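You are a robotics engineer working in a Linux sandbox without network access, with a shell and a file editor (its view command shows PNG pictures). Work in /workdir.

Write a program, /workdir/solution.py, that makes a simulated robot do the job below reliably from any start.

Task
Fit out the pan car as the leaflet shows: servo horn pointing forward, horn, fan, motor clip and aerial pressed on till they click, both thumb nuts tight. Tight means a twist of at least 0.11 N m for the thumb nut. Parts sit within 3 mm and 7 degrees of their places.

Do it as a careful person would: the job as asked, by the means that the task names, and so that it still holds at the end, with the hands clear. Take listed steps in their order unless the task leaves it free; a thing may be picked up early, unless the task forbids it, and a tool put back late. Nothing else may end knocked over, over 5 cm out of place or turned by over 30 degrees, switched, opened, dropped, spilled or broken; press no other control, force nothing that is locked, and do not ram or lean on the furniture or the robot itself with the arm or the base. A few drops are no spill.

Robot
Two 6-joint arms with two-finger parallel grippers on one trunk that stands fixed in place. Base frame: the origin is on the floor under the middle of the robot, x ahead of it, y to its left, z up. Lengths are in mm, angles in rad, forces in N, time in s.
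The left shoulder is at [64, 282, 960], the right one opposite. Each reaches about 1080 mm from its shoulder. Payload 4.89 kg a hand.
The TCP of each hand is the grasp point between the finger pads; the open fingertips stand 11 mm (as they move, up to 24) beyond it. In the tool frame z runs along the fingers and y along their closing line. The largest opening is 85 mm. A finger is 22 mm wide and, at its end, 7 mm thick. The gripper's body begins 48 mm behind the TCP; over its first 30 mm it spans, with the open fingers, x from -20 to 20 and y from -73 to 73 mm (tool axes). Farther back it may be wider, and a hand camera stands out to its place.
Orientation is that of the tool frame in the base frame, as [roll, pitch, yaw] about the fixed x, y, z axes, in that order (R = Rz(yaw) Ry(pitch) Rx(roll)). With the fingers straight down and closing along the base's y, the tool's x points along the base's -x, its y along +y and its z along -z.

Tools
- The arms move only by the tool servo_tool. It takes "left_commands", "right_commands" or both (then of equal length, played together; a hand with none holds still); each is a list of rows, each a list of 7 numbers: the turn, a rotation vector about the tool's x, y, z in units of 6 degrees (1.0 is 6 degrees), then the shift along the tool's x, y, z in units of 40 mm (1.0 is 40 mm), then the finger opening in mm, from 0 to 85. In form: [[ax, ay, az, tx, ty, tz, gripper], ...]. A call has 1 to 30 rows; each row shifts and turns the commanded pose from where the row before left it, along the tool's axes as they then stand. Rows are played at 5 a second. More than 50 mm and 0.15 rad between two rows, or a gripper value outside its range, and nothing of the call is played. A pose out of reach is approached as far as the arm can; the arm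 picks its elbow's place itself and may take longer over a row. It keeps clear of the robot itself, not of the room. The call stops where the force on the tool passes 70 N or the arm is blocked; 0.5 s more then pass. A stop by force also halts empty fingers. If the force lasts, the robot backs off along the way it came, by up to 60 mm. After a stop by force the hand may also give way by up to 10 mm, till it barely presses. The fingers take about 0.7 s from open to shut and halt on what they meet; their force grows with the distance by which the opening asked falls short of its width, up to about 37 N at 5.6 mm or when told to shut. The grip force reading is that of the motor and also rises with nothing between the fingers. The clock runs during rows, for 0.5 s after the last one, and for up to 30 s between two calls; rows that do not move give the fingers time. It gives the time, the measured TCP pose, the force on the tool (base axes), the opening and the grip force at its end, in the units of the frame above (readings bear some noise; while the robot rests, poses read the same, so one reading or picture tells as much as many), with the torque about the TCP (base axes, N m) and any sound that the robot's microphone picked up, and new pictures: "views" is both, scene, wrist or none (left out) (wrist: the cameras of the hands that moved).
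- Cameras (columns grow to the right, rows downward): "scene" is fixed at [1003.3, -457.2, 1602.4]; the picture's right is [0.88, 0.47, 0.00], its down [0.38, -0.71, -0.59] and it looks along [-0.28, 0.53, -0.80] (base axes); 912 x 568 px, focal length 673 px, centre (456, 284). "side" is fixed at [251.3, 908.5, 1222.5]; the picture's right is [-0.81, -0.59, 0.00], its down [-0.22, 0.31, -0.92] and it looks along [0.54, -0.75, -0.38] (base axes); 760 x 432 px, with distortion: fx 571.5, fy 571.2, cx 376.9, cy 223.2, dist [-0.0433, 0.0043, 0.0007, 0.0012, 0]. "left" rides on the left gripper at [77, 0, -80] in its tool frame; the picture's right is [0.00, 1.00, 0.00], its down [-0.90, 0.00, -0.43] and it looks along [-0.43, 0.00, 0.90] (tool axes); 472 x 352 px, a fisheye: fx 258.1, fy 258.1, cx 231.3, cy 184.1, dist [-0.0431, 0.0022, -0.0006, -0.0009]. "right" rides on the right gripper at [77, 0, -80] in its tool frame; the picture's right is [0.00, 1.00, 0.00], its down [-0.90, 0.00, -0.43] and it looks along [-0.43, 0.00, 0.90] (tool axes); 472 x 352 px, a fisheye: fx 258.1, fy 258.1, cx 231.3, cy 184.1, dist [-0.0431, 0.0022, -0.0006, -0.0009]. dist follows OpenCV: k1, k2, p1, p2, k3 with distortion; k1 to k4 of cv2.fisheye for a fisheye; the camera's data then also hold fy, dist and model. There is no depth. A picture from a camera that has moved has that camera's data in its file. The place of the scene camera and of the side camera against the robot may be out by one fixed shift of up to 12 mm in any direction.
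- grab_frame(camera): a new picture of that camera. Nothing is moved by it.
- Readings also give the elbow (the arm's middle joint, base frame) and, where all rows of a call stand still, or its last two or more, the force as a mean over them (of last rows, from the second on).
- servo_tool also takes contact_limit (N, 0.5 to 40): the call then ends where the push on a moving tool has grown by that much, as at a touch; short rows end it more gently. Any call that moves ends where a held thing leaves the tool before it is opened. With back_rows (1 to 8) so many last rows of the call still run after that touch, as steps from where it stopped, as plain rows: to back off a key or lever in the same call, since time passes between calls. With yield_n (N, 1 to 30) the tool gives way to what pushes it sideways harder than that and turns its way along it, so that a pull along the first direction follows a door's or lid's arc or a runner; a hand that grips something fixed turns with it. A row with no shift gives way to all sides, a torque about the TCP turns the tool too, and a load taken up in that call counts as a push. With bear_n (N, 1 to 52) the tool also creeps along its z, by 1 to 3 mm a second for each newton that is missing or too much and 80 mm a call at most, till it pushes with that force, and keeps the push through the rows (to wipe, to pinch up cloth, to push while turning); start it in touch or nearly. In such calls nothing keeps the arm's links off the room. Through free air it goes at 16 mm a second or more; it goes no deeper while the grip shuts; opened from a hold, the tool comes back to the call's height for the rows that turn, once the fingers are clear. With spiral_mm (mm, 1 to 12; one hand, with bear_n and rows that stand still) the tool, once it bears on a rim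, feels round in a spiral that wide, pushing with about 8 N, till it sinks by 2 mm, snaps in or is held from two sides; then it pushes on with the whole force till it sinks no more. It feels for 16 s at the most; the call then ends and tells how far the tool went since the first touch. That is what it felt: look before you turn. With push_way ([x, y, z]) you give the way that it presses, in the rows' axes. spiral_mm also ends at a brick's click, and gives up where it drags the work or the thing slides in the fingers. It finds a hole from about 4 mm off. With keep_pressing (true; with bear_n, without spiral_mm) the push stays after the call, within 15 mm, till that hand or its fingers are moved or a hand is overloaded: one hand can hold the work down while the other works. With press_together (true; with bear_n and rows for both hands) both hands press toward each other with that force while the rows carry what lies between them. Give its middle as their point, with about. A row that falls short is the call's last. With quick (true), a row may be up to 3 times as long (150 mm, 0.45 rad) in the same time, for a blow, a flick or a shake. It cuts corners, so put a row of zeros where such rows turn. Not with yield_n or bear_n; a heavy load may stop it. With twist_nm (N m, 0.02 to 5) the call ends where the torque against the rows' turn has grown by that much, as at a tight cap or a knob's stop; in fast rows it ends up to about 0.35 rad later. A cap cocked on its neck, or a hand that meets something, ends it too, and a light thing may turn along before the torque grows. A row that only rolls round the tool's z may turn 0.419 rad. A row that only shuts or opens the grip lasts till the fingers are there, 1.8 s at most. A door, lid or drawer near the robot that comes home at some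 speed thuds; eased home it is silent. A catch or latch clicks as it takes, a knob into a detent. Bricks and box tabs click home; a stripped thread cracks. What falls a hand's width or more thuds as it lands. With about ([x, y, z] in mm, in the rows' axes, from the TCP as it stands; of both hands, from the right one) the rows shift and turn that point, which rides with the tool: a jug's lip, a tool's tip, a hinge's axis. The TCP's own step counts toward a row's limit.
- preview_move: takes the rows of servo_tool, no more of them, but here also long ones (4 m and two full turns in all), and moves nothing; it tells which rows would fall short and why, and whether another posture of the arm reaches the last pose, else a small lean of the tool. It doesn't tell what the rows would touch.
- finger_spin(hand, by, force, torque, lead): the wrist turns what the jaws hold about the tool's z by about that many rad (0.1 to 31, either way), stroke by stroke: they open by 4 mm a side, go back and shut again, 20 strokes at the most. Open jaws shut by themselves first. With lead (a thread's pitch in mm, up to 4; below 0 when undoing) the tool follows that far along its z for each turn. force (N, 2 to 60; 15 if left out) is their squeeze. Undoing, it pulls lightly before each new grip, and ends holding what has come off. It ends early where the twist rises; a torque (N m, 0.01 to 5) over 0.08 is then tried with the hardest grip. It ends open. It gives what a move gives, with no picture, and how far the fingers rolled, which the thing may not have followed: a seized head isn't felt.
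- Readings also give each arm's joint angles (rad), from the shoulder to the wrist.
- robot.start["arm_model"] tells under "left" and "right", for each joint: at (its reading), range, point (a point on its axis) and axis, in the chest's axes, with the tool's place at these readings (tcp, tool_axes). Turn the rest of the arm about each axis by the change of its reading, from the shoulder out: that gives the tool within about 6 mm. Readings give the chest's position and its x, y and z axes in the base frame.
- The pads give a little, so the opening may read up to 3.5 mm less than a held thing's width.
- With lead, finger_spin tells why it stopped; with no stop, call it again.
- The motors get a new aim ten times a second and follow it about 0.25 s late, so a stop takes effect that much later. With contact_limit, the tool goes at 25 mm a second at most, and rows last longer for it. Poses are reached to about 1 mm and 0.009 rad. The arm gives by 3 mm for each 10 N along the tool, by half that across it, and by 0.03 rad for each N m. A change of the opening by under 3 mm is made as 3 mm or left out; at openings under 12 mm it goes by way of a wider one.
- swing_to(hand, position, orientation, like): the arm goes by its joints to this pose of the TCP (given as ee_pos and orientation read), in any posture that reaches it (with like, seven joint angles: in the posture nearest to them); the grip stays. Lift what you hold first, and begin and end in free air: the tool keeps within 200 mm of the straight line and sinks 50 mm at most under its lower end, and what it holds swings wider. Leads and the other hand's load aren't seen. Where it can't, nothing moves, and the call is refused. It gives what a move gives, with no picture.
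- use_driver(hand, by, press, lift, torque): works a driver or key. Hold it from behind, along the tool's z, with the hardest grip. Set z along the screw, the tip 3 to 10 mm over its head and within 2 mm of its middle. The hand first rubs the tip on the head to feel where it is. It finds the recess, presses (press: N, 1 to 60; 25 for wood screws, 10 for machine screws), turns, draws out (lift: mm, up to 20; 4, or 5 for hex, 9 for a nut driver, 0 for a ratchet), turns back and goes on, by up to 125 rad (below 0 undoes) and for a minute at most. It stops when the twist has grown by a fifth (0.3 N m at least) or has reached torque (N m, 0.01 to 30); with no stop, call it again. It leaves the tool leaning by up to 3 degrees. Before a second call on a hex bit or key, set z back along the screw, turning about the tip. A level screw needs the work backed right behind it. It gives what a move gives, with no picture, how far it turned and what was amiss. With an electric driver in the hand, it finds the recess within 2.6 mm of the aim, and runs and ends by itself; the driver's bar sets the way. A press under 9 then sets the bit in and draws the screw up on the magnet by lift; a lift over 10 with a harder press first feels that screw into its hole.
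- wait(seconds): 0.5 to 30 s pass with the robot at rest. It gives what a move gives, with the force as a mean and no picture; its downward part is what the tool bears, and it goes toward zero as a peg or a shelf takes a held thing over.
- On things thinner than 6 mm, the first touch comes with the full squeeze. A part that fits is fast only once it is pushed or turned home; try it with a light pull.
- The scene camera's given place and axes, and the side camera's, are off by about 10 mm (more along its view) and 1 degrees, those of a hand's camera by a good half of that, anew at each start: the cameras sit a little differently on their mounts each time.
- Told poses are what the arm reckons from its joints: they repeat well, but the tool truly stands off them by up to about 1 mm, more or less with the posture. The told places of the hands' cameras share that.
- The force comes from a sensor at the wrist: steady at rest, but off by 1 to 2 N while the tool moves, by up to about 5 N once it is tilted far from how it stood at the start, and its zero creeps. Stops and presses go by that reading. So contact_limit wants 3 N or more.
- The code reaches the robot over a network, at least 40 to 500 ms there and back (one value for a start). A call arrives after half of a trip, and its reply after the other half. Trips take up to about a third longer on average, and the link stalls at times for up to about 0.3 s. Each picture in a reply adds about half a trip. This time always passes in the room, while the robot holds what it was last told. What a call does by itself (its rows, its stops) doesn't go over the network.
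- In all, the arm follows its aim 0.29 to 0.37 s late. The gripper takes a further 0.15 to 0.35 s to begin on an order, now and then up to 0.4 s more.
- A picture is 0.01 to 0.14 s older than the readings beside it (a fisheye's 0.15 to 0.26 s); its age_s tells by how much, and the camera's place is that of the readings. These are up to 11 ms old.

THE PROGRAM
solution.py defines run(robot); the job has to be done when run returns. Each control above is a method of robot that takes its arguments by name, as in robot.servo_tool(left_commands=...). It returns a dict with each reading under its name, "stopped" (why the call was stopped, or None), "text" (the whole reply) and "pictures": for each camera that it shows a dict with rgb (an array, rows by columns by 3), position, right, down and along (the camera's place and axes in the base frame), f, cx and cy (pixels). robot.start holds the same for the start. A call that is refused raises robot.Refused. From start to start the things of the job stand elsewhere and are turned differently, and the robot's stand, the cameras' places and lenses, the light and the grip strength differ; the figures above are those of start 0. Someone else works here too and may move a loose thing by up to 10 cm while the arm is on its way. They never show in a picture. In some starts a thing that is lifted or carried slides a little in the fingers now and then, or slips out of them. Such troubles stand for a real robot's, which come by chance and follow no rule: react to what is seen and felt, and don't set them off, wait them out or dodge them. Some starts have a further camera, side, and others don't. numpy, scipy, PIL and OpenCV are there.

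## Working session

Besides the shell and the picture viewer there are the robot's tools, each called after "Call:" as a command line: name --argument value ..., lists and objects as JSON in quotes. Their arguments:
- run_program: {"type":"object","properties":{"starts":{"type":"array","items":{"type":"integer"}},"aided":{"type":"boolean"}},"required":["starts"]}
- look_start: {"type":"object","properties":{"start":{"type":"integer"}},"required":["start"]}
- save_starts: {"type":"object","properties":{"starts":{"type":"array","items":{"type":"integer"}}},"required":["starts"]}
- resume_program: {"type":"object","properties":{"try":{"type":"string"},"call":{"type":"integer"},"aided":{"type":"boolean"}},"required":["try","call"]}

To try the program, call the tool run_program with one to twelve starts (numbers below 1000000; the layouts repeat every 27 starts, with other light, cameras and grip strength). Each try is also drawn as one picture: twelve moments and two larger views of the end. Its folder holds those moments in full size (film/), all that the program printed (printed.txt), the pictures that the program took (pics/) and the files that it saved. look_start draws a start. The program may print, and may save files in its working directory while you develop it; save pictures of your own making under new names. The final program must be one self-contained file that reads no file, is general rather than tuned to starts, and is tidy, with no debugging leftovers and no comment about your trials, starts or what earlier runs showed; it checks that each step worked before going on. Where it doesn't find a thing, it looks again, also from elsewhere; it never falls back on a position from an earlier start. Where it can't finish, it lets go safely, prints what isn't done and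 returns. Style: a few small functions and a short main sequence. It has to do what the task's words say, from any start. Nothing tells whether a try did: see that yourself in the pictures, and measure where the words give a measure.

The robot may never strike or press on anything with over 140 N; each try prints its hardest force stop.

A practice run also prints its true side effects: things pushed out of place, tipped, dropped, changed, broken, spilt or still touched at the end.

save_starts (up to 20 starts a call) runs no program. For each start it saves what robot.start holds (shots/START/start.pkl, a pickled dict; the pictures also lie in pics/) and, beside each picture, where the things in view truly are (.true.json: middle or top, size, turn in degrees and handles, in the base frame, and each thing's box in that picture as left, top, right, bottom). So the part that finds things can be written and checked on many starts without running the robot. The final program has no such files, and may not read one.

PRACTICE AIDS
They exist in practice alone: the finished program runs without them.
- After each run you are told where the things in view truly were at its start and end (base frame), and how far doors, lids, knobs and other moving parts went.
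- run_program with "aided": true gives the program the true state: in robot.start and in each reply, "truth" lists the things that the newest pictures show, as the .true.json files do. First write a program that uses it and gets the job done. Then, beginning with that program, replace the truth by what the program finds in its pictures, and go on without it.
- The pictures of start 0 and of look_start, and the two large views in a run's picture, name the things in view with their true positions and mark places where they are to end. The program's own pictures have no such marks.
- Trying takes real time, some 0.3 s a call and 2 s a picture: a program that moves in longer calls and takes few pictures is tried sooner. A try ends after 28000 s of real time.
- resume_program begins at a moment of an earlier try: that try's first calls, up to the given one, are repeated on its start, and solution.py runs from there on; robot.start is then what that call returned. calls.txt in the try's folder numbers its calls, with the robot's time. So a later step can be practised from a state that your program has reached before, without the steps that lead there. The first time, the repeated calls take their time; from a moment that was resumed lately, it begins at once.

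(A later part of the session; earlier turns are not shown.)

```bash
cd /workdir && cat src/a_geometry.py src/b_models.py
```

```text
"""Fits out the pan car, step by step as its leaflet shows.

Every thing is described by a few solids. The hand cameras find the things by colour and then
measure them by fitting the solids' edges to the pictures. Lengths are in mm, angles in degrees,
poses are 4 x 4 matrices.
"""
import itertools
from contextlib import suppress
from dataclasses import dataclass, field, replace
from functools import lru_cache
from operator import itemgetter

import cv2
import numpy as np
from scipy.spatial.transform import Rotation

TABLE = 740.0
DECK = 8.8
first = itemgetter(0)


class Trouble(Exception):
    """A step did not go as it should."""


# ---------------------------------------------------------------- poses and solids

def frame(place, axes):
    T = np.eye(4)
    T[:3, :3], T[:3, 3] = axes, place
    return T


def shift(x=0.0, y=0.0, z=0.0):
    return frame((x, y, z), np.eye(3))


def turn(x=0.0, y=0.0, z=0.0):
    return frame(0, Rotation.from_rotvec(np.radians([x, y, z])).as_matrix())


def spin_of(T):
    return np.degrees(Rotation.from_matrix(T[:3, :3]).as_rotvec())


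def inverse(T):
    return frame(-T[:3, 3] @ T[:3, :3], T[:3, :3].T)


def apply(T, points):
    return np.asarray(points) @ T[:3, :3].T + T[:3, 3]


def unit(v):
    return v / (np.linalg.norm(v, axis=-1, keepdims=True) + 1e-12)


def heading(T):
    return np.degrees(np.arctan2(T[1, 0] - T[0, 1], T[0, 0] + T[1, 1]))


def gap(A, B):
    """Distance and angle between two poses."""
    return np.linalg.norm(A[:3, 3] - B[:3, 3]), np.linalg.norm(spin_of(inverse(A) @ B))


def prism(outline, low, high, colour='grey', along='z'):
    """A solid as its two end rings; the outline gives the two other coordinates in their order."""
    outline = np.asarray(outline, float)
    return np.array([np.insert(outline, 'xyz'.index(along), end, axis=1) for end in (low, high)]), colour


def circle(r, a=0.0, b=0.0, sides=24):
    t = np.arange(sides) * 2 * np.pi / sides
    return np.c_[a + r * np.cos(t), b + r * np.sin(t)]


def oblong(half_a, half_b, a=0.0, b=0.0):
    return np.array([(1, 1), (-1, 1), (-1, -1), (1, -1)]) * (half_a, half_b) + (a, b)


def mirrored(half):
    return list(half) + [(a, -b) for a, b in half[::-1]]


def mark(outline, z, colour='black'):
    """A label or hole on a level face; at height 0 it faces down."""
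    return prism(outline, z, z, colour)


class Shape:
    """A union of solids: knows its edges and what it hides."""

    def __init__(self, solids, spacing=1.5):
        self.solids = solids
        self.corners = np.concatenate([rings.reshape(-1, 3) for rings, _ in solids])
        self.low, self.high = self.corners.min(0), self.corners.max(0)
        self.middle = (self.low + self.high) / 2
        planes, edges, count, self.colours = [], [], 0, []
        for rings, colour in solids:
            n = rings.shape[1]
            area = unit(np.cross(rings[0], np.roll(rings[0], -1, 0)).sum(0))
            sides = unit(np.cross(np.roll(rings[0], -1, 0) - rings[0], area))
            rise = rings[1, 0] - rings[0, 0]
            up = unit(rise) if rise.any() else np.array([0, 0, 1.0 if rings[0, 0, 2] else -1.0])
            for i in range(n):
                a, b = count + i, count + (i + 1) % n
                edges.append((a + n, b + n, up, sides[i] if rise.any() else up, colour))
                if rise.any():
                    edges += [(a, b, -up, sides[i], colour), (a, a + n, sides[i - 1], sides[i], colour)]
            if rise.any():
                normals, on = np.r_[sides, [-up, up]], np.r_[rings[0], rings[:, 0]]
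                planes.append(np.c_[normals, (normals * on).sum(1)])
                self.colours.append(colour)
            count += 2 * n
        self.planes = np.concatenate(planes).astype(np.float32)
        self.starts = np.cumsum([0] + [len(p) for p in planes[:-1]])
        if spacing:
            self.sample_edges(edges, spacing)

    def sample_edges(self, edges, spacing):
        a, b, n1, n2, colours = (np.array(column) for column in zip(*edges))
        counts = np.ceil(np.linalg.norm(self.corners[b] - self.corners[a], axis=1) / spacing).astype(int)
        share = np.concatenate([(np.arange(c) + 0.5) / c for c in counts])[:, None]
        a, b, n1, n2, colours = (np.repeat(v, counts, axis=0) for v in (a, b, n1, n2, colours))
        points = self.corners[a] * (1 - share) + self.corners[b] * share
        cosine = (n1 * n2).sum(1)
        alike = colours[:, None] == np.array(self.colours)
        filled = sum((self.holds(points + 0.3 * (i * n1 + j * n2)) & alike).any(1).astype(int)
                     for i in (-1, 1) for j in (-1, 1))
        painted = (cosine > 0.9999) & (abs(n1[:, 2]) > 0.9999)
        keep = painted | np.where(cosine < 0.8, (filled != 2) & (filled != 4), ~self.holds(points + 0.3 * n1).any(1))
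        self.ends, self.share = (a[keep], b[keep]), share[keep]
        self.points, self.tangents = points[keep], unit(self.corners[b] - self.corners[a])[keep]
        self.faces, self.sharp = (n1[keep], n2[keep]), (painted | (cosine < 0.8))[keep]

    def holds(self, points):
        outside = points.astype(np.float32) @ self.planes[:, :3].T - self.planes[:, 3]
        return np.maximum.reduceat(outside, self.starts, axis=1) < 0

    def hides(self, eye, points, margin=-0.25):
        """Whether the shape, grown by margin, lies between the eye and each point (in its own frame)."""
        room = self.planes[:, 3] + margin - self.planes[:, :3] @ eye.astype(np.float32)
        speed = (points - eye).astype(np.float32) @ self.planes[:, :3].T + np.float32(1e-7)
        t = room / speed
        enter = np.maximum.reduceat(np.where(speed < 0, t, 0), self.starts, axis=1)
        leave = np.minimum.reduceat(np.where(speed > 0, t, 1), self.starts, axis=1)
        return (enter < leave).any(1)

    def outline_from(self, eye):
        """Indices of the edge points that show from the eye (in the shape's frame)."""
        one, two = ((normals * (eye - self.points)).sum(1) > 0 for normals in self.faces)
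        shown = np.flatnonzero((one | two) & (self.sharp | (one != two)))
        return shown[~self.hides(eye, self.points[shown])]


def lying(shape, R):
    """The pose in which the shape, turned by R, lies on the table's plane, centred on the origin."""
    corners = apply(R, shape.corners)
    x, y, _ = (corners.min(0) + corners.max(0)) / 2
    return shift(-x, -y, -corners[:, 2].min()) @ R

# ---------------------------------------------------------------- the things of the job

def transponder():
    return [prism(oblong(8.9, 10.8), 0, 13.6, 'red'), mark(oblong(7.2, 3.7), 13.6, 'white')]


def servo():
    body = oblong(9.8, 19.8)
    return [prism(body, 0, 15.5, 'purple'), prism(body, 15.5, 24.5), prism(body, 24.5, 32.6, 'purple'),
            prism(oblong(8.9, 27), 25.2, 27, 'purple'), prism(circle(8.3, 0, -10), 32.6, 37.6, 'purple'),
            prism(circle(2.3, 0, -10, 12), 37.6, 43, 'brass')]


def horn():
    return [prism(circle(7), 0, 9.2, 'white'), prism(mirrored([(4, 5.6), (24, 3.5)]), 0, 4.4, 'white'),
            mark(circle(2.8, sides=12), 9.2), prism(circle(2, 19.8, sides=8), 7.4, 9)]


def controller():
    return ([prism(oblong(18.6, 15.8), 0, 15, 'blue'), prism(oblong(17, 15), 15, 19.6, 'blue')]
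            + [prism(circle(1.2, x, y, 8), 19.6, 23.4) for x, y in oblong(11.6, 11.6)])


def receiver():
    return [prism(oblong(17.8, 11.8), 0, 15.8, 'white')] + [
        mark(oblong(2.9, 1.1, x, y), 15.8, 'grey') for x in (-13.5, 13.5) for y in (-6, -2, 2, 6)]


def fan():
    face = [circle(13)] + [circle(2.1, x, y, 8) for x, y in oblong(11.6, 11.6)]
    return ([prism(oblong(15, 15), 0, 10, 'black'), mark(circle(4.5, sides=12), 10.1, 'white')]
            + [mark(outline, z) for outline in face for z in (0, 10)])


def motor():
    can = circle(17.6, 0, 17.7, 32)
    return [prism(can, 17, 25.5, 'black', 'y'), prism(can, -20, 17, 'grey', 'y'), prism(can, -25.5, -20, 'purple', 'y'),
            prism(circle(10.3, 0, 17.7), -38.4, -31.8, 'black', 'y')]


def clip():
    arc = circle(1)[1:12]
    inner, outer = (np.r_[[(r, 0)], r * arc + (0, 1.8), [(-r, 0)]] for r in (18.7, 23.3))
    return [prism([inner[i], outer[i], outer[i + 1], inner[i + 1]], -6.8, 6.8, 'red', 'y') for i in range(12)]


def battery():
    return [prism(oblong(23.2, 47.7), 0, 25, 'yellow'), mark(oblong(16.8, 40.4), 25)]


def strap():
    return ([prism(oblong(7.9, 67.8), 0, 3.2, 'orange'), prism(oblong(7.9, 46.3), 3.2, 10, 'orange')]
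            + [mark(circle(3.2, 0, y, 12), 3.2, 'carbon') for y in (-60, 60)])


def nut():
    return [prism(circle(9.2), 3, 13, 'brass'), prism(circle(5.6), 0, 3, 'brass'),
            mark(circle(3, sides=12), 0), mark(circle(3, sides=12), 13)]


def foam():
    outline = mirrored([(-12.9, 64.8), (-0.8, 65.7), (11.9, 57.3), (21.6, 38), (24.8, 14.5)])
    return [prism(outline, 0, 17.6, 'carbon')] + [mark(circle(3.7, 0, y, 12), 17.6, 'hole') for y in (-30, 30)]


def brace():
    return ([prism(mirrored([(8.9, 36), (6, 39.7), (-6, 39.7), (-8.9, 36)]), 0, 8.6, 'green')]
            + [mark(circle(r, 0, y, 12), 8.6) for r, y in ((3.6, -30), (4.5, -14), (4.5, 0), (4.5, 14), (3.6, 30))])


def aerial():
    return [prism(circle(7.5), 0, 13, 'pink'), prism(circle(1.8, sides=12), 13, 78, 'pink'),
            prism(circle(2.2, sides=12), 78, 85, 'black')]


def pocket(x, y, half_x, half_y, floor, rim):
    return ([prism(oblong(0.1, half_y, x + s * half_x, y), floor, rim, 'black') for s in (-1, 1)]
            + [prism(oblong(half_x, 0.1, x, y + s * half_y), floor, rim, 'black') for s in (-1, 1)])


def chassis():
    """x is forward, y to the car's left, z up from the table."""
    plate = [(-166.5, 28.5), (-160.3, 39.7), (-149, 41.3), (-79.1, 42.4), (-69.7, 56.4), (-52.5, 67.9), (-29.3, 67.8),
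             (-19.6, 58.2), (50, 57.5), (92, 35.9), (125.7, 35), (136.2, 44), (167.2, 43.8), (173.3, 30)]
    solids = [mark(mirrored(plate), DECK, 'carbon'), prism(oblong(13.5, 17, 113.4), DECK, 18.8, 'black'),
              prism(circle(7.1, 23.5, 4), DECK, 9.5, 'black'), prism(circle(2.3, 23.5, 4, 12), 9.5, 22.7, 'black'),
              prism(circle(25, -145.6, 27.8), -38.1, -32, 'cream', 'y'),
              prism(circle(2.9, -145.6, 27.8, 12), -62, 62, 'black', 'y'),
              prism(oblong(11.7, 1.5, -108.5, 28.6), DECK, 36, 'blue'),
              prism(oblong(11.7, 1.3, -108.5, -29.3), DECK, 21.7, 'blue')]
    solids += pocket(-40.5, 0, 26.3, 51, DECK, 17) + pocket(23.5, 37.5, 21, 15.1, DECK, 14)
    solids += pocket(23.5, -34.5, 22, 19.2, DECK, 14.8) + pocket(71.5, 9.9, 13.1, 23.2, DECK, 20.5)
    solids += pocket(113.4, 0, 12, 14, 18.8, 23.7)
    for s in (-1, 1):
        solids += [prism(circle(4.7, -40.5, s * 60, 16), DECK, 34.2, 'blue'),
                   prism(circle(2.3, -40.5, s * 60, 12), 34.2, 46),
                   prism(circle(2.7, 155.5, s * 30, 12), DECK, 58, 'black'),
                   prism(circle(27.8, -145.6, 27.8, 32), s * 62, s * 96.2, 'black', 'y'),
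                   prism(circle(27.8, 112.5, 27.8, 32), s * 72, s * 94, 'black', 'y'),
                   prism([(97, s * 18), (126, s * 18), (118.6, s * 65.3), (106, s * 65.3)], 13, 13.5, 'black'),
                   prism(oblong(2.6, 5.3, -108.5 + s * 20.7, 18.5), DECK, 26.7, 'blue'),
                   prism(oblong(2.6, 3.8, -108.5 + s * 20.7, -18.1), DECK, 26.7, 'blue')]
        solids += [mark(circle(2.6, x, s * y, 8), DECK, 'grey') for x, y in ((-160.6, 24.2), (-88.6, 34), (-74.6, 30.1))]
    return solids


def leaflet():
    return [prism(oblong(6, 215, 12 * i + 4), 0, 20 * i + 20) for i in range(13)]


def shell():
    return [prism(oblong(210, 98), 0, 72, 'red'), prism(oblong(130, 55), 72, 110, 'red')]


def wooden_rest():
    return [prism(oblong(26, 26), 0, 22, 'wood')]


def fingertip(opening):
    """How far the fingertips stand beyond the TCP."""
    return np.sqrt(57.5 ** 2 - (opening / 2 - 5.5) ** 2) - 33


def gripper(opening):
    """The fingers and their links, in the tool frame."""
    def link(y, z, radius, to_y, to_z):
        ends = np.r_[circle(radius, y, z, 16), circle(radius, to_y, to_z, 16)]
        return cv2.convexHull(np.float32(ends))[:, 0]

    y, z = opening / 2, fingertip(opening)
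    pad = [(10.8, z - 37.2), (10.8, z - 3), (8, z - 0.1), (-8, z - 0.1), (-10.8, z - 3), (-10.8, z - 37.2)]
    solids = []
    for s in (-1, 1):
        solids += [prism(pad, s * (y + 0.2), s * (y + 1.8), 'black', 'y'), prism(pad, s * (y + 1.8), s * (y + 7), 'grey', 'y'),
                   prism(link(s * (y + 8.5), z - 44.3, 6.2, s * 13.2, -77), -10.8, 10.8, 'black', 'x'),
                   prism(link(s * (y + 25.7), z - 51.4, 6, s * (45 + 0.42 * y), -84), -11.8, 11.8, 'black', 'x')]
    return solids


def lattice(boxes, spacing):
    """Points on the skin of boxes, each given by its x, y and z ranges and mirrored in y."""
    points = []
    for box in boxes:
        steps = [np.linspace(a, b, int(np.ceil((b - a) / spacing)) + 1) for a, b in box]
        grid = np.array(list(itertools.product(*steps)))
        points += [grid[(grid[..., None] == box).any((1, 2))]]
    return np.concatenate(points + [p * (1, -1, 1) for p in points]).astype(np.float32)


@lru_cache(None)
def hand_points(least, most):
    """Points on the fingers, and on the rest of the hand, as it works between two openings."""
    y, wide, z = least / 2, min(most, 85) / 2, fingertip(least)
    fingers = [((-8, 8), (y, wide + 7), (z - 1, z)), ((-11, 11), (y, wide + 7), (z - 10, z - 3)),
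               ((-11, 11), (wide + 10, wide + 11), (z - 22, z - 12))]
    bulk = [((-8, 8), (y + 4, wide + 7), (z - 38, z - 24)), ((-14, 14), (y, wide + 28), (z - 60, z - 41)),
            ((-18, 18), (8, 46 + 0.5 * wide), (-84, -48)), ((-42, 42), (8, 38), (-290, -80)),
            ((62, 100), (8, 44), (-110, -84)), ((-70, -44), (8, 24), (-135, -86))]
    return lattice(fingers, 4), lattice(bulk, 16)


@dataclass
class Grasp:
    """The tool's pose and the pinched point in a part's frame, the width between the pads, and how poor a hold that is."""
    pose: np.ndarray
    centre: tuple
    width: float
    cost: float


ALONG_X, ALONG_Y, ALONG_Z = turn(z=90), turn(), turn(x=90)
MAKESHIFT = 1.5


def pinch(closing, width, centre, deepest=13, cost=0.0, leans=range(-60, 61, 10)):
    """The grasps that close on a part in one direction, with the centre inside the pads."""
    grasps = []
    for flip, lean, depth, aside in itertools.product((0, 180), leans, (1, 2.5, 4, 6, 9, 13), (-6, 0, 6)):
        if depth <= deepest and (lean or not aside):
            pose = shift(*centre) @ closing @ turn(z=flip) @ turn(y=180 + lean) @ shift(aside, 0, depth - fingertip(width))
            grasps.append(Grasp(pose, centre, width, cost + 1 / (1 + depth) + abs(aside) / 40))
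    return grasps


@lru_cache(None)
def makeshifts(shape):
    """Poor grasps on any end or corner of a shape where the pads meet it squarely."""
    grasps = []
    for closing, lean in itertools.product((ALONG_X, ALONG_Y, ALONG_Z), range(0, 360, 15)):
        axes = closing @ turn(y=lean)
        (x, y, z), middle = apply(inverse(axes), shape.points).T, apply(inverse(axes), shape.middle)
        for aside, depth in itertools.product(np.linspace(x.min() + 4, x.max() - 4, 3 if np.ptp(x) < 45 else 5), (4.5, 6.5, 9, 15, 23)):
            under = abs(x - aside) < 10
            tip = z[under].min() + depth
            outer, held = y[under & (z < tip - 2.5)], y[(abs(x - aside) < 12) & (z < tip + 1)]
            width, centre = 2 * np.ceil(np.ptp(held) / 2), (aside, (held.min() + held.max()) / 2, tip - 3)
            if np.ptp(held) - np.ptp(outer) < 1 and width < 70 and tip < z.max() + 3 and tip - z[abs(x - aside) < 24].min() < 55:
                cost = MAKESHIFT + 1 + 6 / depth + np.linalg.norm(centre - middle) / 25
                grasps += [Grasp(axes @ shift(*centre) @ shift(z=3 - fingertip(width)) @ turn(z=flip), apply(axes, centre), width, cost)
                           for flip in (0, 180)]
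    return grasps


def gape(width, skew):
    """The opening that takes in a bar lying at an angle to the pads."""
    return (width + 22 * np.sin(np.radians(abs(skew)))) / np.cos(np.radians(skew))


@dataclass(eq=False)
class Part:
    """A part: its seat on the car, how deep it goes in, how it can be held and how it is fastened.

    stances are the turns in which it can lie on the table, the usual one first; only a shaken part is
    expected in the others. blanks are the places where it was looked for in vain, misses the tool's poses in the
    picks that failed.
    """
    name: str
    shape: Shape
    seat: tuple
    entry: float
    symmetry: int
    grasps: list
    fastening: str = ''
    stances: tuple = ((0, 0),)
    fuss: float = 6.0
    soft: bool = False
    rolls: float = 0.0
    pose: np.ndarray = None
    blanks: list = field(default_factory=list)
    misses: list = field(default_factory=list)
    shaken: bool = False
    fast: bool = False
    fitted: bool = False

    @property
    def proud(self):
        """How far above its seat it may come to rest before it is fastened."""
        return 6.3 if self.fastening == 'screw' else 3.0

    @property
    def loose(self):
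        return bool(self.fastening) and not self.fast

    def middle(self):
        return apply(self.pose, self.shape.middle)

    def height(self, T):
        """How far it is above the table at T."""
        return apply(T, self.shape.corners)[:, 2].min() - TABLE

    def fall(self, T):
        self.pose, self.shaken = shift(z=-self.height(T)) @ T, True

    def squashed(self, width):
        """Its shape between fingers that are width apart."""
        centre, scale = self.grasps[0].centre, (width / self.grasps[0].width, 1, 1)
        return Shape([((rings - centre) * scale + centre, colour) for rings, colour in self.shape.solids], 2)

    def twins(self, T):
        """The poses in which the part looks as it does at T."""
        return np.array([T @ turn(z=360 * i / self.symmetry) for i in range(self.symmetry)])

    def is_round(self, T):
        return self.symmetry > 4 and abs(T[2, 2]) > 0.9

    def credit(self, places):
        """How far a sighting at each place deserves to be believed."""
        return 0.75 ** sum(np.linalg.norm(places - blank, axis=-1) < 20 for blank in self.blanks)

    def levelled(self, T):
        """The pose on the table to which it sinks from T, if T is close to one of its stances."""
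        ups = [twin[:3, :3] @ turn(*stance)[2, :3] for twin in self.twins(T) for stance in self.stances]
        up = max(ups, key=itemgetter(2))
        if up[2] > 0.9:
            return shift(*apply(T, self.shape.middle)[:2], TABLE) @ lying(self.shape, turn(*np.degrees(np.arccos(min(up[2], 1))) * unit(np.cross(up, (0, 0, 1)))) @ T)

    def rests(self, step, tumbled=False):
        """Its poses on the table, step degrees apart."""
        poses = []
        for stance in self.stances[:None if tumbled else 1]:
            rest = lying(self.shape, turn(*stance))
            poses += [turn(z=yaw) @ rest for yaw in np.arange(0, 360 / (self.symmetry if abs(rest[2, 2]) > 0.9 else 1), step)]
        return poses


def parts_list():
    """The parts in the leaflet's order."""
    def block(z, x, y):
        return pinch(ALONG_X, x, (0, 0, z)) + pinch(ALONG_Y, y, (0, 0, z))

    def bar(z, width, reach):
        return sum((pinch(ALONG_X, width, (0, y, z), cost=0.6 * abs(y) / reach) for y in (-reach, 0, reach)), [])

    def thumb_nut(side, y):
        grasps = pinch(ALONG_X, 18.4, (0, 0, 8), deepest=6)
        return Part(f'{side} thumb nut', Shape(nut(), 1), (-40.5, y, 38), 8.6, 24, grasps, 'screw', box[:3] + ((39, 0),), fuss=1e3)

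    box = ((0, 0), (180, 0), (90, 0), (0, 90))
    return [
        Part('transponder', Shape(transponder()), (113.4, 0, 20.5), 4, 2, block(9, 17.8, 21.6), '', box),
        Part('servo', Shape(servo()), (71.5, 9.9, DECK), 12, 1, bar(24, 19.6, 12), '', ((0, 0), (0, 90), (0, -90))),
        Part('horn', Shape(horn(), 1), (71.5, 0, 47.4), 6, 1, pinch(ALONG_Y, 14, (0, 0, 6)), 'poke',
             box[:2] + ((90, 6, -6), (-90, 6, 6)), rolls=10),
        Part('speed controller', Shape(controller()), (23.5, -34.5, DECK), 6.5, 2, block(11.5, 37.8, 31.6), '', box),
        Part('receiver', Shape(receiver()), (23.5, 37.5, DECK), 5.5, 2, block(11, 35.6, 23.6), '', box),
        Part('fan', Shape(fan()), (23.5, -34.5, 29), 4, 4, pinch(ALONG_X, 30, (0, 0, 6)), 'press', box[:3]),
        Part('motor', Shape(motor()), (-108.5, 0, 10.8), 26, 1, bar(16, 35.4, 12) + pinch(ALONG_Y, 64, (0, -6.5, 16), cost=MAKESHIFT)),
        Part('motor clip', Shape(clip()), (-108.5, 18.5, 27), 10, 2,
             pinch(ALONG_Y, 13.6, (0, 0, 23), deepest=2.5) + pinch(ALONG_Z, 7.8, (0, 0, 21.2), deepest=4, cost=MAKESHIFT + 1)
             + pinch(ALONG_X, 46.6, (0, -3, 6.4), cost=MAKESHIFT, leans=range(-120, 121, 30)), 'press', box[:3], shaken=True),
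        Part('battery', Shape(battery(), 2), (-40.5, 0, DECK), 8.5, 2, bar(17, 46.6, 25), '', box),
        Part('strap', Shape(strap(), 2), (-40.5, 0, 35), 12, 2, bar(6, 15.8, 36), '', box[:2] + box[3:]),
        thumb_nut('left', 60),
        thumb_nut('right', -60),
        Part('foam bumper', Shape(foam(), 2), (155.5, 0, DECK), 50, 1, pinch(ALONG_X, 37.7, (6, 0, 11)), fuss=20, soft=True),
        Part('brace', Shape(brace()), (155.5, 0, 26.6), 32, 2, bar(5.5, 17.8, 26), '', box[::3]),
        Part('aerial', Shape(aerial()), (23.5, 4, 12), 11, 24, pinch(ALONG_X, 3.6, (0, 0, 22), deepest=6), 'press', ((0, 0), (94, 0)))]
```

```bash
cd /workdir && cat src/c_view.py src/d_find.py
```

```text
# ---------------------------------------------------------------- measuring in pictures

def stress_hue(change):
    """Weighs a change of colour a little more than a change of brightness."""
    return 1.3 * change - 0.4 * change.mean(-1, keepdims=True)


class View:
    """A hand camera's picture, the camera's pose, the posed shapes in its way and the tones expected behind them."""

    def __init__(self, picture, eye, blockers=()):
        self.picture, self.rgb = picture, picture['rgb']
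        self.focal, self.centre = np.array([picture['f'], picture['fy']]), np.array([picture['cx'], picture['cy']])
        self.bend = np.r_[picture['dist'][::-1], 1]
        self.eye, self.blockers, self.backdrop = eye, list(blockers), np.zeros(self.rgb.shape, np.float32)
        self.smooth = cv2.GaussianBlur(self.rgb.astype(np.float32), (0, 0), 0.7)
        dx, dy = (stress_hue(cv2.Sobel(self.smooth, -1, *order, scale=1 / 8)) for order in ((1, 0), (0, 1)))
        tensor = np.dstack([(dx * dx).sum(-1), (dx * dy).sum(-1), (dy * dy).sum(-1)])
        self.tensor = cv2.GaussianBlur(tensor / (4 + 0.06 * self.smooth.mean(-1, keepdims=True)) ** 2, (0, 0), 0.8)

    def project(self, points):
        local = apply(inverse(self.eye), points)
        r = np.hypot(local[..., 0], local[..., 1]) + 1e-9
        angle = np.arctan2(r, local[..., 2])
        return self.centre + self.focal * local[..., :2] * (angle * np.polyval(self.bend, angle ** 2) / r)[..., None]

    def inside(self, pixels, border=5):
        size = np.array(self.rgb.shape[1::-1])
        return (((pixels > border) & (pixels < size - 1 - border)).all(-1)
                & (np.linalg.norm(pixels - self.centre, axis=-1) < 0.52 * size[0] - border))

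    def sees(self, points, others=()):
        seen = self.inside(self.project(points))
        for shape, T in self.blockers + list(others):
            back = inverse(T)
            seen[seen] = ~shape.hides(apply(back, self.eye[:3, 3]), apply(back, points[seen]), margin=0.6)
        return seen


def sample(image, pixels):
    return cv2.remap(image, pixels.astype(np.float32), None, cv2.INTER_LINEAR)


class Edges:
    """The edge points of a posed shape that show in a view."""

    def __init__(self, view, shape, T, others=()):
        index = shape.outline_from(apply(inverse(T), view.eye[:3, 3]))
        index = index[view.sees(apply(T, shape.points[index]), others)]
        if len(index) < 8:
            raise Trouble('too little of it shows')
        self.view, self.points = view, shape.points[index]
        self.pixels = self.at(T)
        self.along = unit(view.project(apply(T, self.points + 0.1 * shape.tangents[index])) - self.pixels)
        self.across = self.along[:, ::-1] * (1, -1)

    def at(self, T):
        return self.view.project(apply(T, self.points))

    def strength(self, pixels):
        """The mean contrast across the edges, for each set of places in the picture."""
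        u, v = self.across.T
        square = (sample(self.view.tensor, pixels) * np.c_[u * u, 2 * u * v, v * v].astype(np.float32)).sum(-1)
        return (square / (1 + square)).mean(-1)

    def peaks(self, reach):
        """For each point the offset in pixels of the strong edge near it, and that edge's weight."""
        steps = np.arange(-reach - 0.5, reach + 1, 0.5)
        lines = self.pixels[:, None] + steps[:, None] * self.across[:, None]
        colours = sum(sample(self.view.smooth, lines + k * self.along[:, None]) for k in (-1.5, 0, 1.5)) / 3
        change = np.linalg.norm(stress_hue(colours[:, 2:] - colours[:, :-2]), axis=-1)
        c, steps = change / (4 + 0.06 * colours.mean((1, 2)))[:, None], steps[2:-2]
        crest = (c[:, 1:-1] >= c[:, :-2]) & (c[:, 1:-1] > c[:, 2:])
        best = (crest * np.minimum(c[:, 1:-1], 3) * np.exp(-(steps / reach) ** 2)).argmax(1)
        before, at, after = (c[np.arange(len(c)), best + k] for k in range(3))
        fine = np.clip(0.25 * (after - before) / np.maximum(2 * at - before - after, 1e-6), -0.25, 0.25)
        return steps[best] + fine, crest.any(1) * at ** 2 / (1 + at ** 2)


def fit(shape, T, views, spread, pivot=None, others=()):
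    """Lays the shape's edges on those in the views; returns the pose and the share of its edges that were met.

    spread tells how far T may be off: along the pivot's axes, then about them.
    """
    pivot, spread = shift(*apply(T, shape.middle)) if pivot is None else pivot, np.array(spread, float)

    def posed(x):
        return pivot @ shift(*(x * spread)[:3]) @ turn(*(x * spread)[3:]) @ inverse(pivot) @ T

    def linearise(x):
        for edges in (Edges(view, shape, posed(x), others) for view in views):
            yield edges, np.stack([(edges.at(posed(x + 0.01 * d)) - edges.pixels) / 0.01 for d in np.eye(6)])

    x = np.zeros(6)
    for scale in (1.3, 0.4):
        steps = scale * np.r_[np.zeros((1, 6)), np.random.default_rng(0).normal(size=(1500, 6))]
        merit = np.mean([edges.strength(edges.pixels + np.tensordot(steps, motion, 1)) for edges, motion in linearise(x)], 0)
        x = x + steps[np.argmax(merit - 0.001 * ((x + steps) ** 2).sum(1))]
    for reach in (3, 2, 2, 1.5):
        table = np.hstack([np.r_[(motion * edges.across).sum(-1), edges.peaks(reach)] for edges, motion in linearise(x)])
        slopes, (offsets, weights), step = table[:6], table[6:], np.zeros(6)
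        for _ in range(6):
            trust = weights / (1 + (4 * (offsets - step @ slopes) / reach) ** 2)
            step = np.linalg.solve((slopes * trust) @ slopes.T + np.eye(6), (slopes * trust) @ offsets - x)
        x = x + step
    return posed(x), trust.mean()

# ---------------------------------------------------------------- finding things

def tones(rgb):
    """Brightness and two hues, on a scale where exposure and colour cast are mere offsets."""
    mix = np.array([[0.25, 0.25, 0.25], [0.9, -0.9, 0], [0.45, 0.45, -0.9]], np.float32)
    return np.log(np.asarray(rgb, np.float32) + 25) @ mix.T


PAINTS = {name: tones(rgb) for name, rgb in dict(
    table=(120, 120, 120), grey=(150, 145, 135), white=(205, 202, 202), black=(52, 51, 51), carbon=(82, 78, 74),
    hole=(10, 10, 10),
    red=(190, 55, 52), purple=(108, 62, 138), blue=(12, 68, 108), yellow=(215, 185, 70), brass=(220, 190, 120),
    orange=(210, 112, 58), green=(75, 168, 92), pink=(195, 78, 132), wood=(205, 165, 115), cream=(175, 168, 138)).items()}


def paint(shape, T, eye, project, size):
    """Draws a posed shape as seen from the eye: its tones against the table's, and where it covers."""
    image, cover = np.zeros((*size, 3), np.float32), np.zeros(size, np.uint8)
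    eye_height = (eye - T[:3, 3]) @ T[:3, 2]

    def order(solid):
        corners = apply(T, solid[0]).reshape(-1, 3)
        return round(corners[:, 2].max(), 1), not np.ptp(solid[0][..., 2]), -np.linalg.norm(corners.mean(0) - eye)

    for rings, colour in sorted(shape.solids, key=order):
        pixels, flat = np.int32(np.round(16 * project(apply(T, rings)))), (rings[0] == rings[1]).all()
        if not flat or (eye_height > shape.high[2] if rings[0, 0, 2] else eye_height < 0):
            outline = [pixels[0] if flat else cv2.convexHull(pixels.reshape(-1, 2))]
            cv2.fillPoly(image, outline, (PAINTS[colour] - PAINTS['table']).tolist(), shift=4)
            cv2.fillPoly(cover, outline, 1, shift=4)
    return image, cover


def disc(radius):
    return cv2.getStructuringElement(cv2.MORPH_ELLIPSE, (2 * radius + 1,) * 2)


@lru_cache(32)
def open_field(view):
    """The pixels of a view that lie in the picture's circle and off the hand."""
    size = view.rgb.shape[:2]
    field = view.inside(np.dstack(np.meshgrid(np.arange(size[1]), np.arange(size[0]))), 2)
    for shape, T in view.blockers:
        field &= cv2.dilate(paint(shape, T, view.eye[:3, 3], view.project, size)[1], disc(5)) == 0
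    return field.astype(np.float32)


def expect(view, things):
    """Draws the known things on the view's backdrop."""
    for shape, T in things:
        image, cover = paint(shape, T, view.eye[:3, 3], view.project, view.rgb.shape[:2])
        view.backdrop[cover > 0] = image[cover > 0]


def agreement(view, shape, T):
    """How well the colours in a view suit the shape at T."""
    image, cover = paint(shape, T, view.eye[:3, 3], view.project, view.rgb.shape[:2])
    window = cv2.dilate(cover, disc(5)) * open_field(view) > 0
    if not cover[window].any():
        return 0
    drawn = cv2.blur(image - view.backdrop * cover[..., None], (2, 2))[window]
    seen = tones(view.smooth[window]) - view.backdrop[window]
    drawn, seen = drawn - drawn.mean(0), seen - seen.mean(0)
    return (drawn * seen).sum() / np.sqrt((drawn ** 2).sum() * ((seen ** 2).sum() + 0.1 * (drawn ** 2).sum()) + 1e-9)


def clues(view, shape):
    """For each pixel, how clearly it departs from the backdrop towards one of the shape's colours."""
    def pull(backdrop, colour):
        change, aim = (seen - backdrop) * weights, (PAINTS[colour] - PAINTS['table'] - backdrop) * weights
        full = np.linalg.norm(aim, axis=-1) + 1e-6
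        along = (change * aim).sum(-1) / full
        return np.minimum(along, full) - 0.4 * full - 0.7 * np.sqrt(abs((change ** 2).sum(-1) - along ** 2))

    seen, field, weights = tones(view.smooth), open_field(view), np.ones(view.rgb.shape, np.float32)
    seen -= np.median((seen - view.backdrop)[field > 0], axis=0)
    shade = cv2.medianBlur(cv2.resize((seen - view.backdrop)[..., 0] * field, None, fx=1 / 16, fy=1 / 16), 5)
    seen[..., 0] -= cv2.resize(shade, field.shape[::-1])
    weights[..., 0] = 0.6 * (cv2.blur(view.backdrop[..., 0], (7, 7)) > -0.4)
    backdrops = [np.roll(view.backdrop, step, (0, 1)) for step in ((0, 0), (2, 2), (2, -2), (-2, 2), (-2, -2))]
    pulls = [np.min([pull(backdrop, colour) for backdrop in backdrops], 0) for colour in {colour for _, colour in shape.solids}]
    return field * (np.max(pulls, 0) - 0.01).clip(-0.08, 0.15)


def silhouettes(view, shape, poses):
    """For each pose, the pixels that the shape covers."""
    pixels = np.int32(16 * view.project(shape.corners @ poses[:, :3, :3].swapaxes(1, 2) + poses[:, None, :3, 3]))
    for outlines in zip(*np.split(pixels, np.cumsum([2 * rings.shape[1] for rings, _ in shape.solids[:-1]], dtype=int), axis=1)):
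        cover = np.zeros(view.rgb.shape[:2], np.uint8)
        for outline in outlines:
            cv2.fillConvexPoly(cover, cv2.convexHull(outline), 1, shift=4)
        yield cover


def tumbled(views, shape, places):
    """A few poses, turned anyhow, in which the shape covers what the backdrops don't explain; places are those to try."""
    def merits(poses):
        return sum(np.array([cv2.mean(clue, cover)[0] * cv2.countNonZero(cover) for cover in silhouettes(view, shape, poses)])
                   for view, clue in zip(views, maps))

    def stirred(poses, scale):
        moved, (swings, steps) = poses.copy(), scale * chance.normal(size=(2, len(poses), 3)) * chance.exponential(size=(2, len(poses), 1))
        moved[:, :3, :3] = Rotation.from_rotvec(0.6 * swings).as_matrix() @ poses[:, :3, :3]
        pivots = chance.choice(shape.corners, (len(poses), 2)).mean(1)
        moved[:, :3, 3] += ((poses - moved)[:, :3, :3] @ pivots[..., None])[..., 0] + 5 * steps
        return moved

    maps, chance = [clues(view, shape) for view in views], np.random.default_rng(0)
    for attempt in range(3):
        odds = np.min([sample(cv2.blur(clue, (9, 9)), view.project(places)) for view, clue in zip(views, maps)], 0).ravel()
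        seeds = places.reshape(-1, 3)[chance.choice(np.argsort(-odds)[:100], 1500)]
        poses = np.array([frame(seed, R) @ shift(*-chance.choice(shape.corners, 4).mean(0))
                          for seed, R in zip(seeds, Rotation.from_quat(chance.normal(size=(1500, 4))).as_matrix())])
        for scale in np.geomspace(1.2, 0.1, 14):
            best = poses[np.argsort(-merits(poses))[:20]]
            poses = np.r_[best, stirred(np.repeat(best, 15, axis=0), scale)]
        for view, clue in zip(views, maps):
            clue[cv2.dilate(next(silhouettes(view, shape, best)), disc(4)) > 0] = -0.01
        alike = [best[0] @ shift(*shape.middle) @ frame(0, R) @ shift(*-shape.middle) for R in Rotation.create_group('O').as_matrix()]
        yield from sorted(alike, key=lambda T: -sum(agreement(view, shape, T) for view in views))[:3 - attempt]


@dataclass
class Sighting:
    """A pose, how well it suits a view, and how much of the view's edges it explains."""
    pose: np.ndarray
    score: float = 0.0
    proof: float = 0.0


def settle(views, shape, T, others=(), free=False):
    """The sighting of a shape that lies close to T; unless it is free, its height and lean stay as they are."""
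    swing, sightings = min(6, 300 / np.linalg.norm(shape.high - shape.middle)), [Sighting(T)]
    for play in (2.5, 0.8):
        spread = np.array((play, play, play, swing, swing, swing) if free else (play, play, 0.01, 0.01, 0.01, swing))
        with suppress(Trouble):
            pose, _ = fit(shape, T, views, spread, others=others)
            pose, met = fit(shape, pose, views, np.minimum(spread, (0.8, 0.8, 1, 3, 3, swing / 3)), others=others)
            suits = np.mean([max(agreement(view, shape, pose), 0) * view.sees(apply(pose, shape.points)).mean() for view in views])
            count = np.mean([len(Edges(view, shape, pose, others).points) for view in views])
            sightings.append(Sighting(pose, np.sqrt(met * suits), (met - 0.2) * count))
    return max(sightings, key=lambda sighting: sighting.score)


class Chart:
    """Views of a stretch of the table, laid over each other as seen from straight above."""

    def __init__(self, views, low, high, cell):
        self.views, self.low, self.cell = views, np.array(low, float), cell
        self.places = np.dstack(np.meshgrid(*(np.arange(a, b, cell) for a, b in zip(low, high))))
        self.fields, self.layers = [open_field(view) for view in views], {}
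        ray = np.mean([view.eye[:3, 3] for view in views], 0) - (*self.places.mean((0, 1)), TABLE + 10)
        self.slant = ray / ray[2] if len(views) <= 2 else np.array([0, 0, 1.0])

    def points(self, height):
        return np.insert(self.places.astype(np.float32), 2, TABLE + height, axis=2)

    def layer(self, height):
        """The mean tones at a height; the steeper and nearer a view, the more it counts."""
        if height not in self.layers:
            points, total, weight = self.points(height), 0, 1e-12
            for view, field in zip(self.views, self.fields):
                pixels, rays, shades = view.project(points), view.eye[:3, 3] - points, tones(view.smooth) - view.backdrop
                share = sample(cv2.blur(cv2.erode(field, disc(4)), (9, 9)), pixels) * unit(rays)[..., 2] ** 16
                total = total + share[..., None] * sample(shades - np.median(shades[field > 0], axis=0), pixels)
                weight = weight + share
            self.layers[height] = np.float32(total / weight[..., None])
        return self.layers[height]

    def witnesses(self, shape, T, others=()):
        """The view that shows a shape best; of a pair, both unless it is hidden in one."""
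        corners = apply(T, shape.corners)
        if len(self.views) == 2:
            return [view for view in self.views if view.sees(corners, others).mean() > 0.25] or self.views
        return [max(self.views, key=lambda view: view.sees(corners).mean() / np.linalg.norm(view.eye[:3, 3] - corners.mean(0)))]

    def cells(self, points):
        return (points[..., :2] - self.low) / self.cell

    def footprints(self, things, margin):
        cover = np.zeros(self.places.shape[:2], np.uint8)
        for shape, T in things:
            cover |= paint(shape, T, T[:3, 3] + (0, 0, 1e4), self.cells, cover.shape)[1]
        return cv2.dilate(cover, disc(round(margin / self.cell))) > 0

    def likeness(self, shape, T):
        """How well the shape, lying as T has it at the origin, matches each place."""
        corners = apply(T, shape.corners)
        height = 22 if 22 < corners[:, 2].max() < 50 else 10

        def flatten(points):
            return (points[..., :2] - (points[..., 2:] - height) * self.slant[:2]) / self.cell

        half = int(abs(flatten(corners)).max() * 1.1) + 6
        size = 2 * half + 1
        image, cover = paint(shape, T, 1e4 * self.slant, lambda points: 4 * (flatten(points) + half) + 1.5, (4 * size,) * 2)
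        window = np.float32(cv2.dilate(cv2.resize(cover, (size, size)), disc(4 + half // 12)))
        image = cv2.resize(cv2.GaussianBlur(image, (0, 0), 3.6), (size, size))
        image = (image - image[window > 0].mean(0)) * window[..., None]
        layer, energy = self.layer(height), (image ** 2).sum()
        product = sum(cv2.filter2D(layer[..., k], -1, image[..., k]) for k in range(3))
        sums = cv2.filter2D(np.dstack([layer, (layer ** 2).sum(-1)]), -1, window)
        variance = np.maximum(sums[..., 3] - (sums[..., :3] ** 2).sum(-1) / window.sum(), 0)
        return product / np.sqrt(energy * (variance + 0.1 * energy))

    def search(self, shape, poses, allowed=1, least=-1):
        """The few likeliest, clearly different poses of a shape."""
        scores, found = np.array([self.likeness(shape, T) * allowed for T in poses]), []
        for _ in range(5):
            index, *at = np.unravel_index(scores.argmax(), scores.shape)
            place = self.places[tuple(at)]
            found += [(scores.max(), shift(*place, TABLE) @ poses[index])]
            alike = np.array([gap(T, poses[index])[1] < 50 for T in poses])
            scores[alike[:, None, None] & (np.linalg.norm(self.places - place, axis=-1) < 25)] = 0
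        return [T for score, T in found if score >= max(0.75 * found[0][0], least)]

    def bright_edge(self, length, yaws):
        """The pose of the likeliest straight edge with plain table before it and something brighter behind."""
        rise = np.gradient(self.layer(0)[..., 0], axis=1)
        edge = np.tanh(30 * rise) - np.roll(cv2.blur(np.tanh(30 * abs(rise)), (9, 1)), 7, axis=1)
        half, scores = int(length / 2 / self.cell), []
        for yaw in yaws:
            ends = np.int32(np.round(apply(shift(half, half) @ turn(z=yaw), [(0, -half, 0), (0, half, 0)])[:, :2]))
            line = cv2.line(np.zeros((2 * half + 1,) * 2, np.float32), *map(tuple, ends.tolist()), 1)
            scores.append(cv2.filter2D(edge, -1, line, borderType=cv2.BORDER_CONSTANT) * (self.places[..., 0] > 950))
        best, *at = np.unravel_index(np.argmax(scores), np.shape(scores))
        return shift(*self.places[tuple(at)], TABLE) @ turn(z=yaws[best])
```

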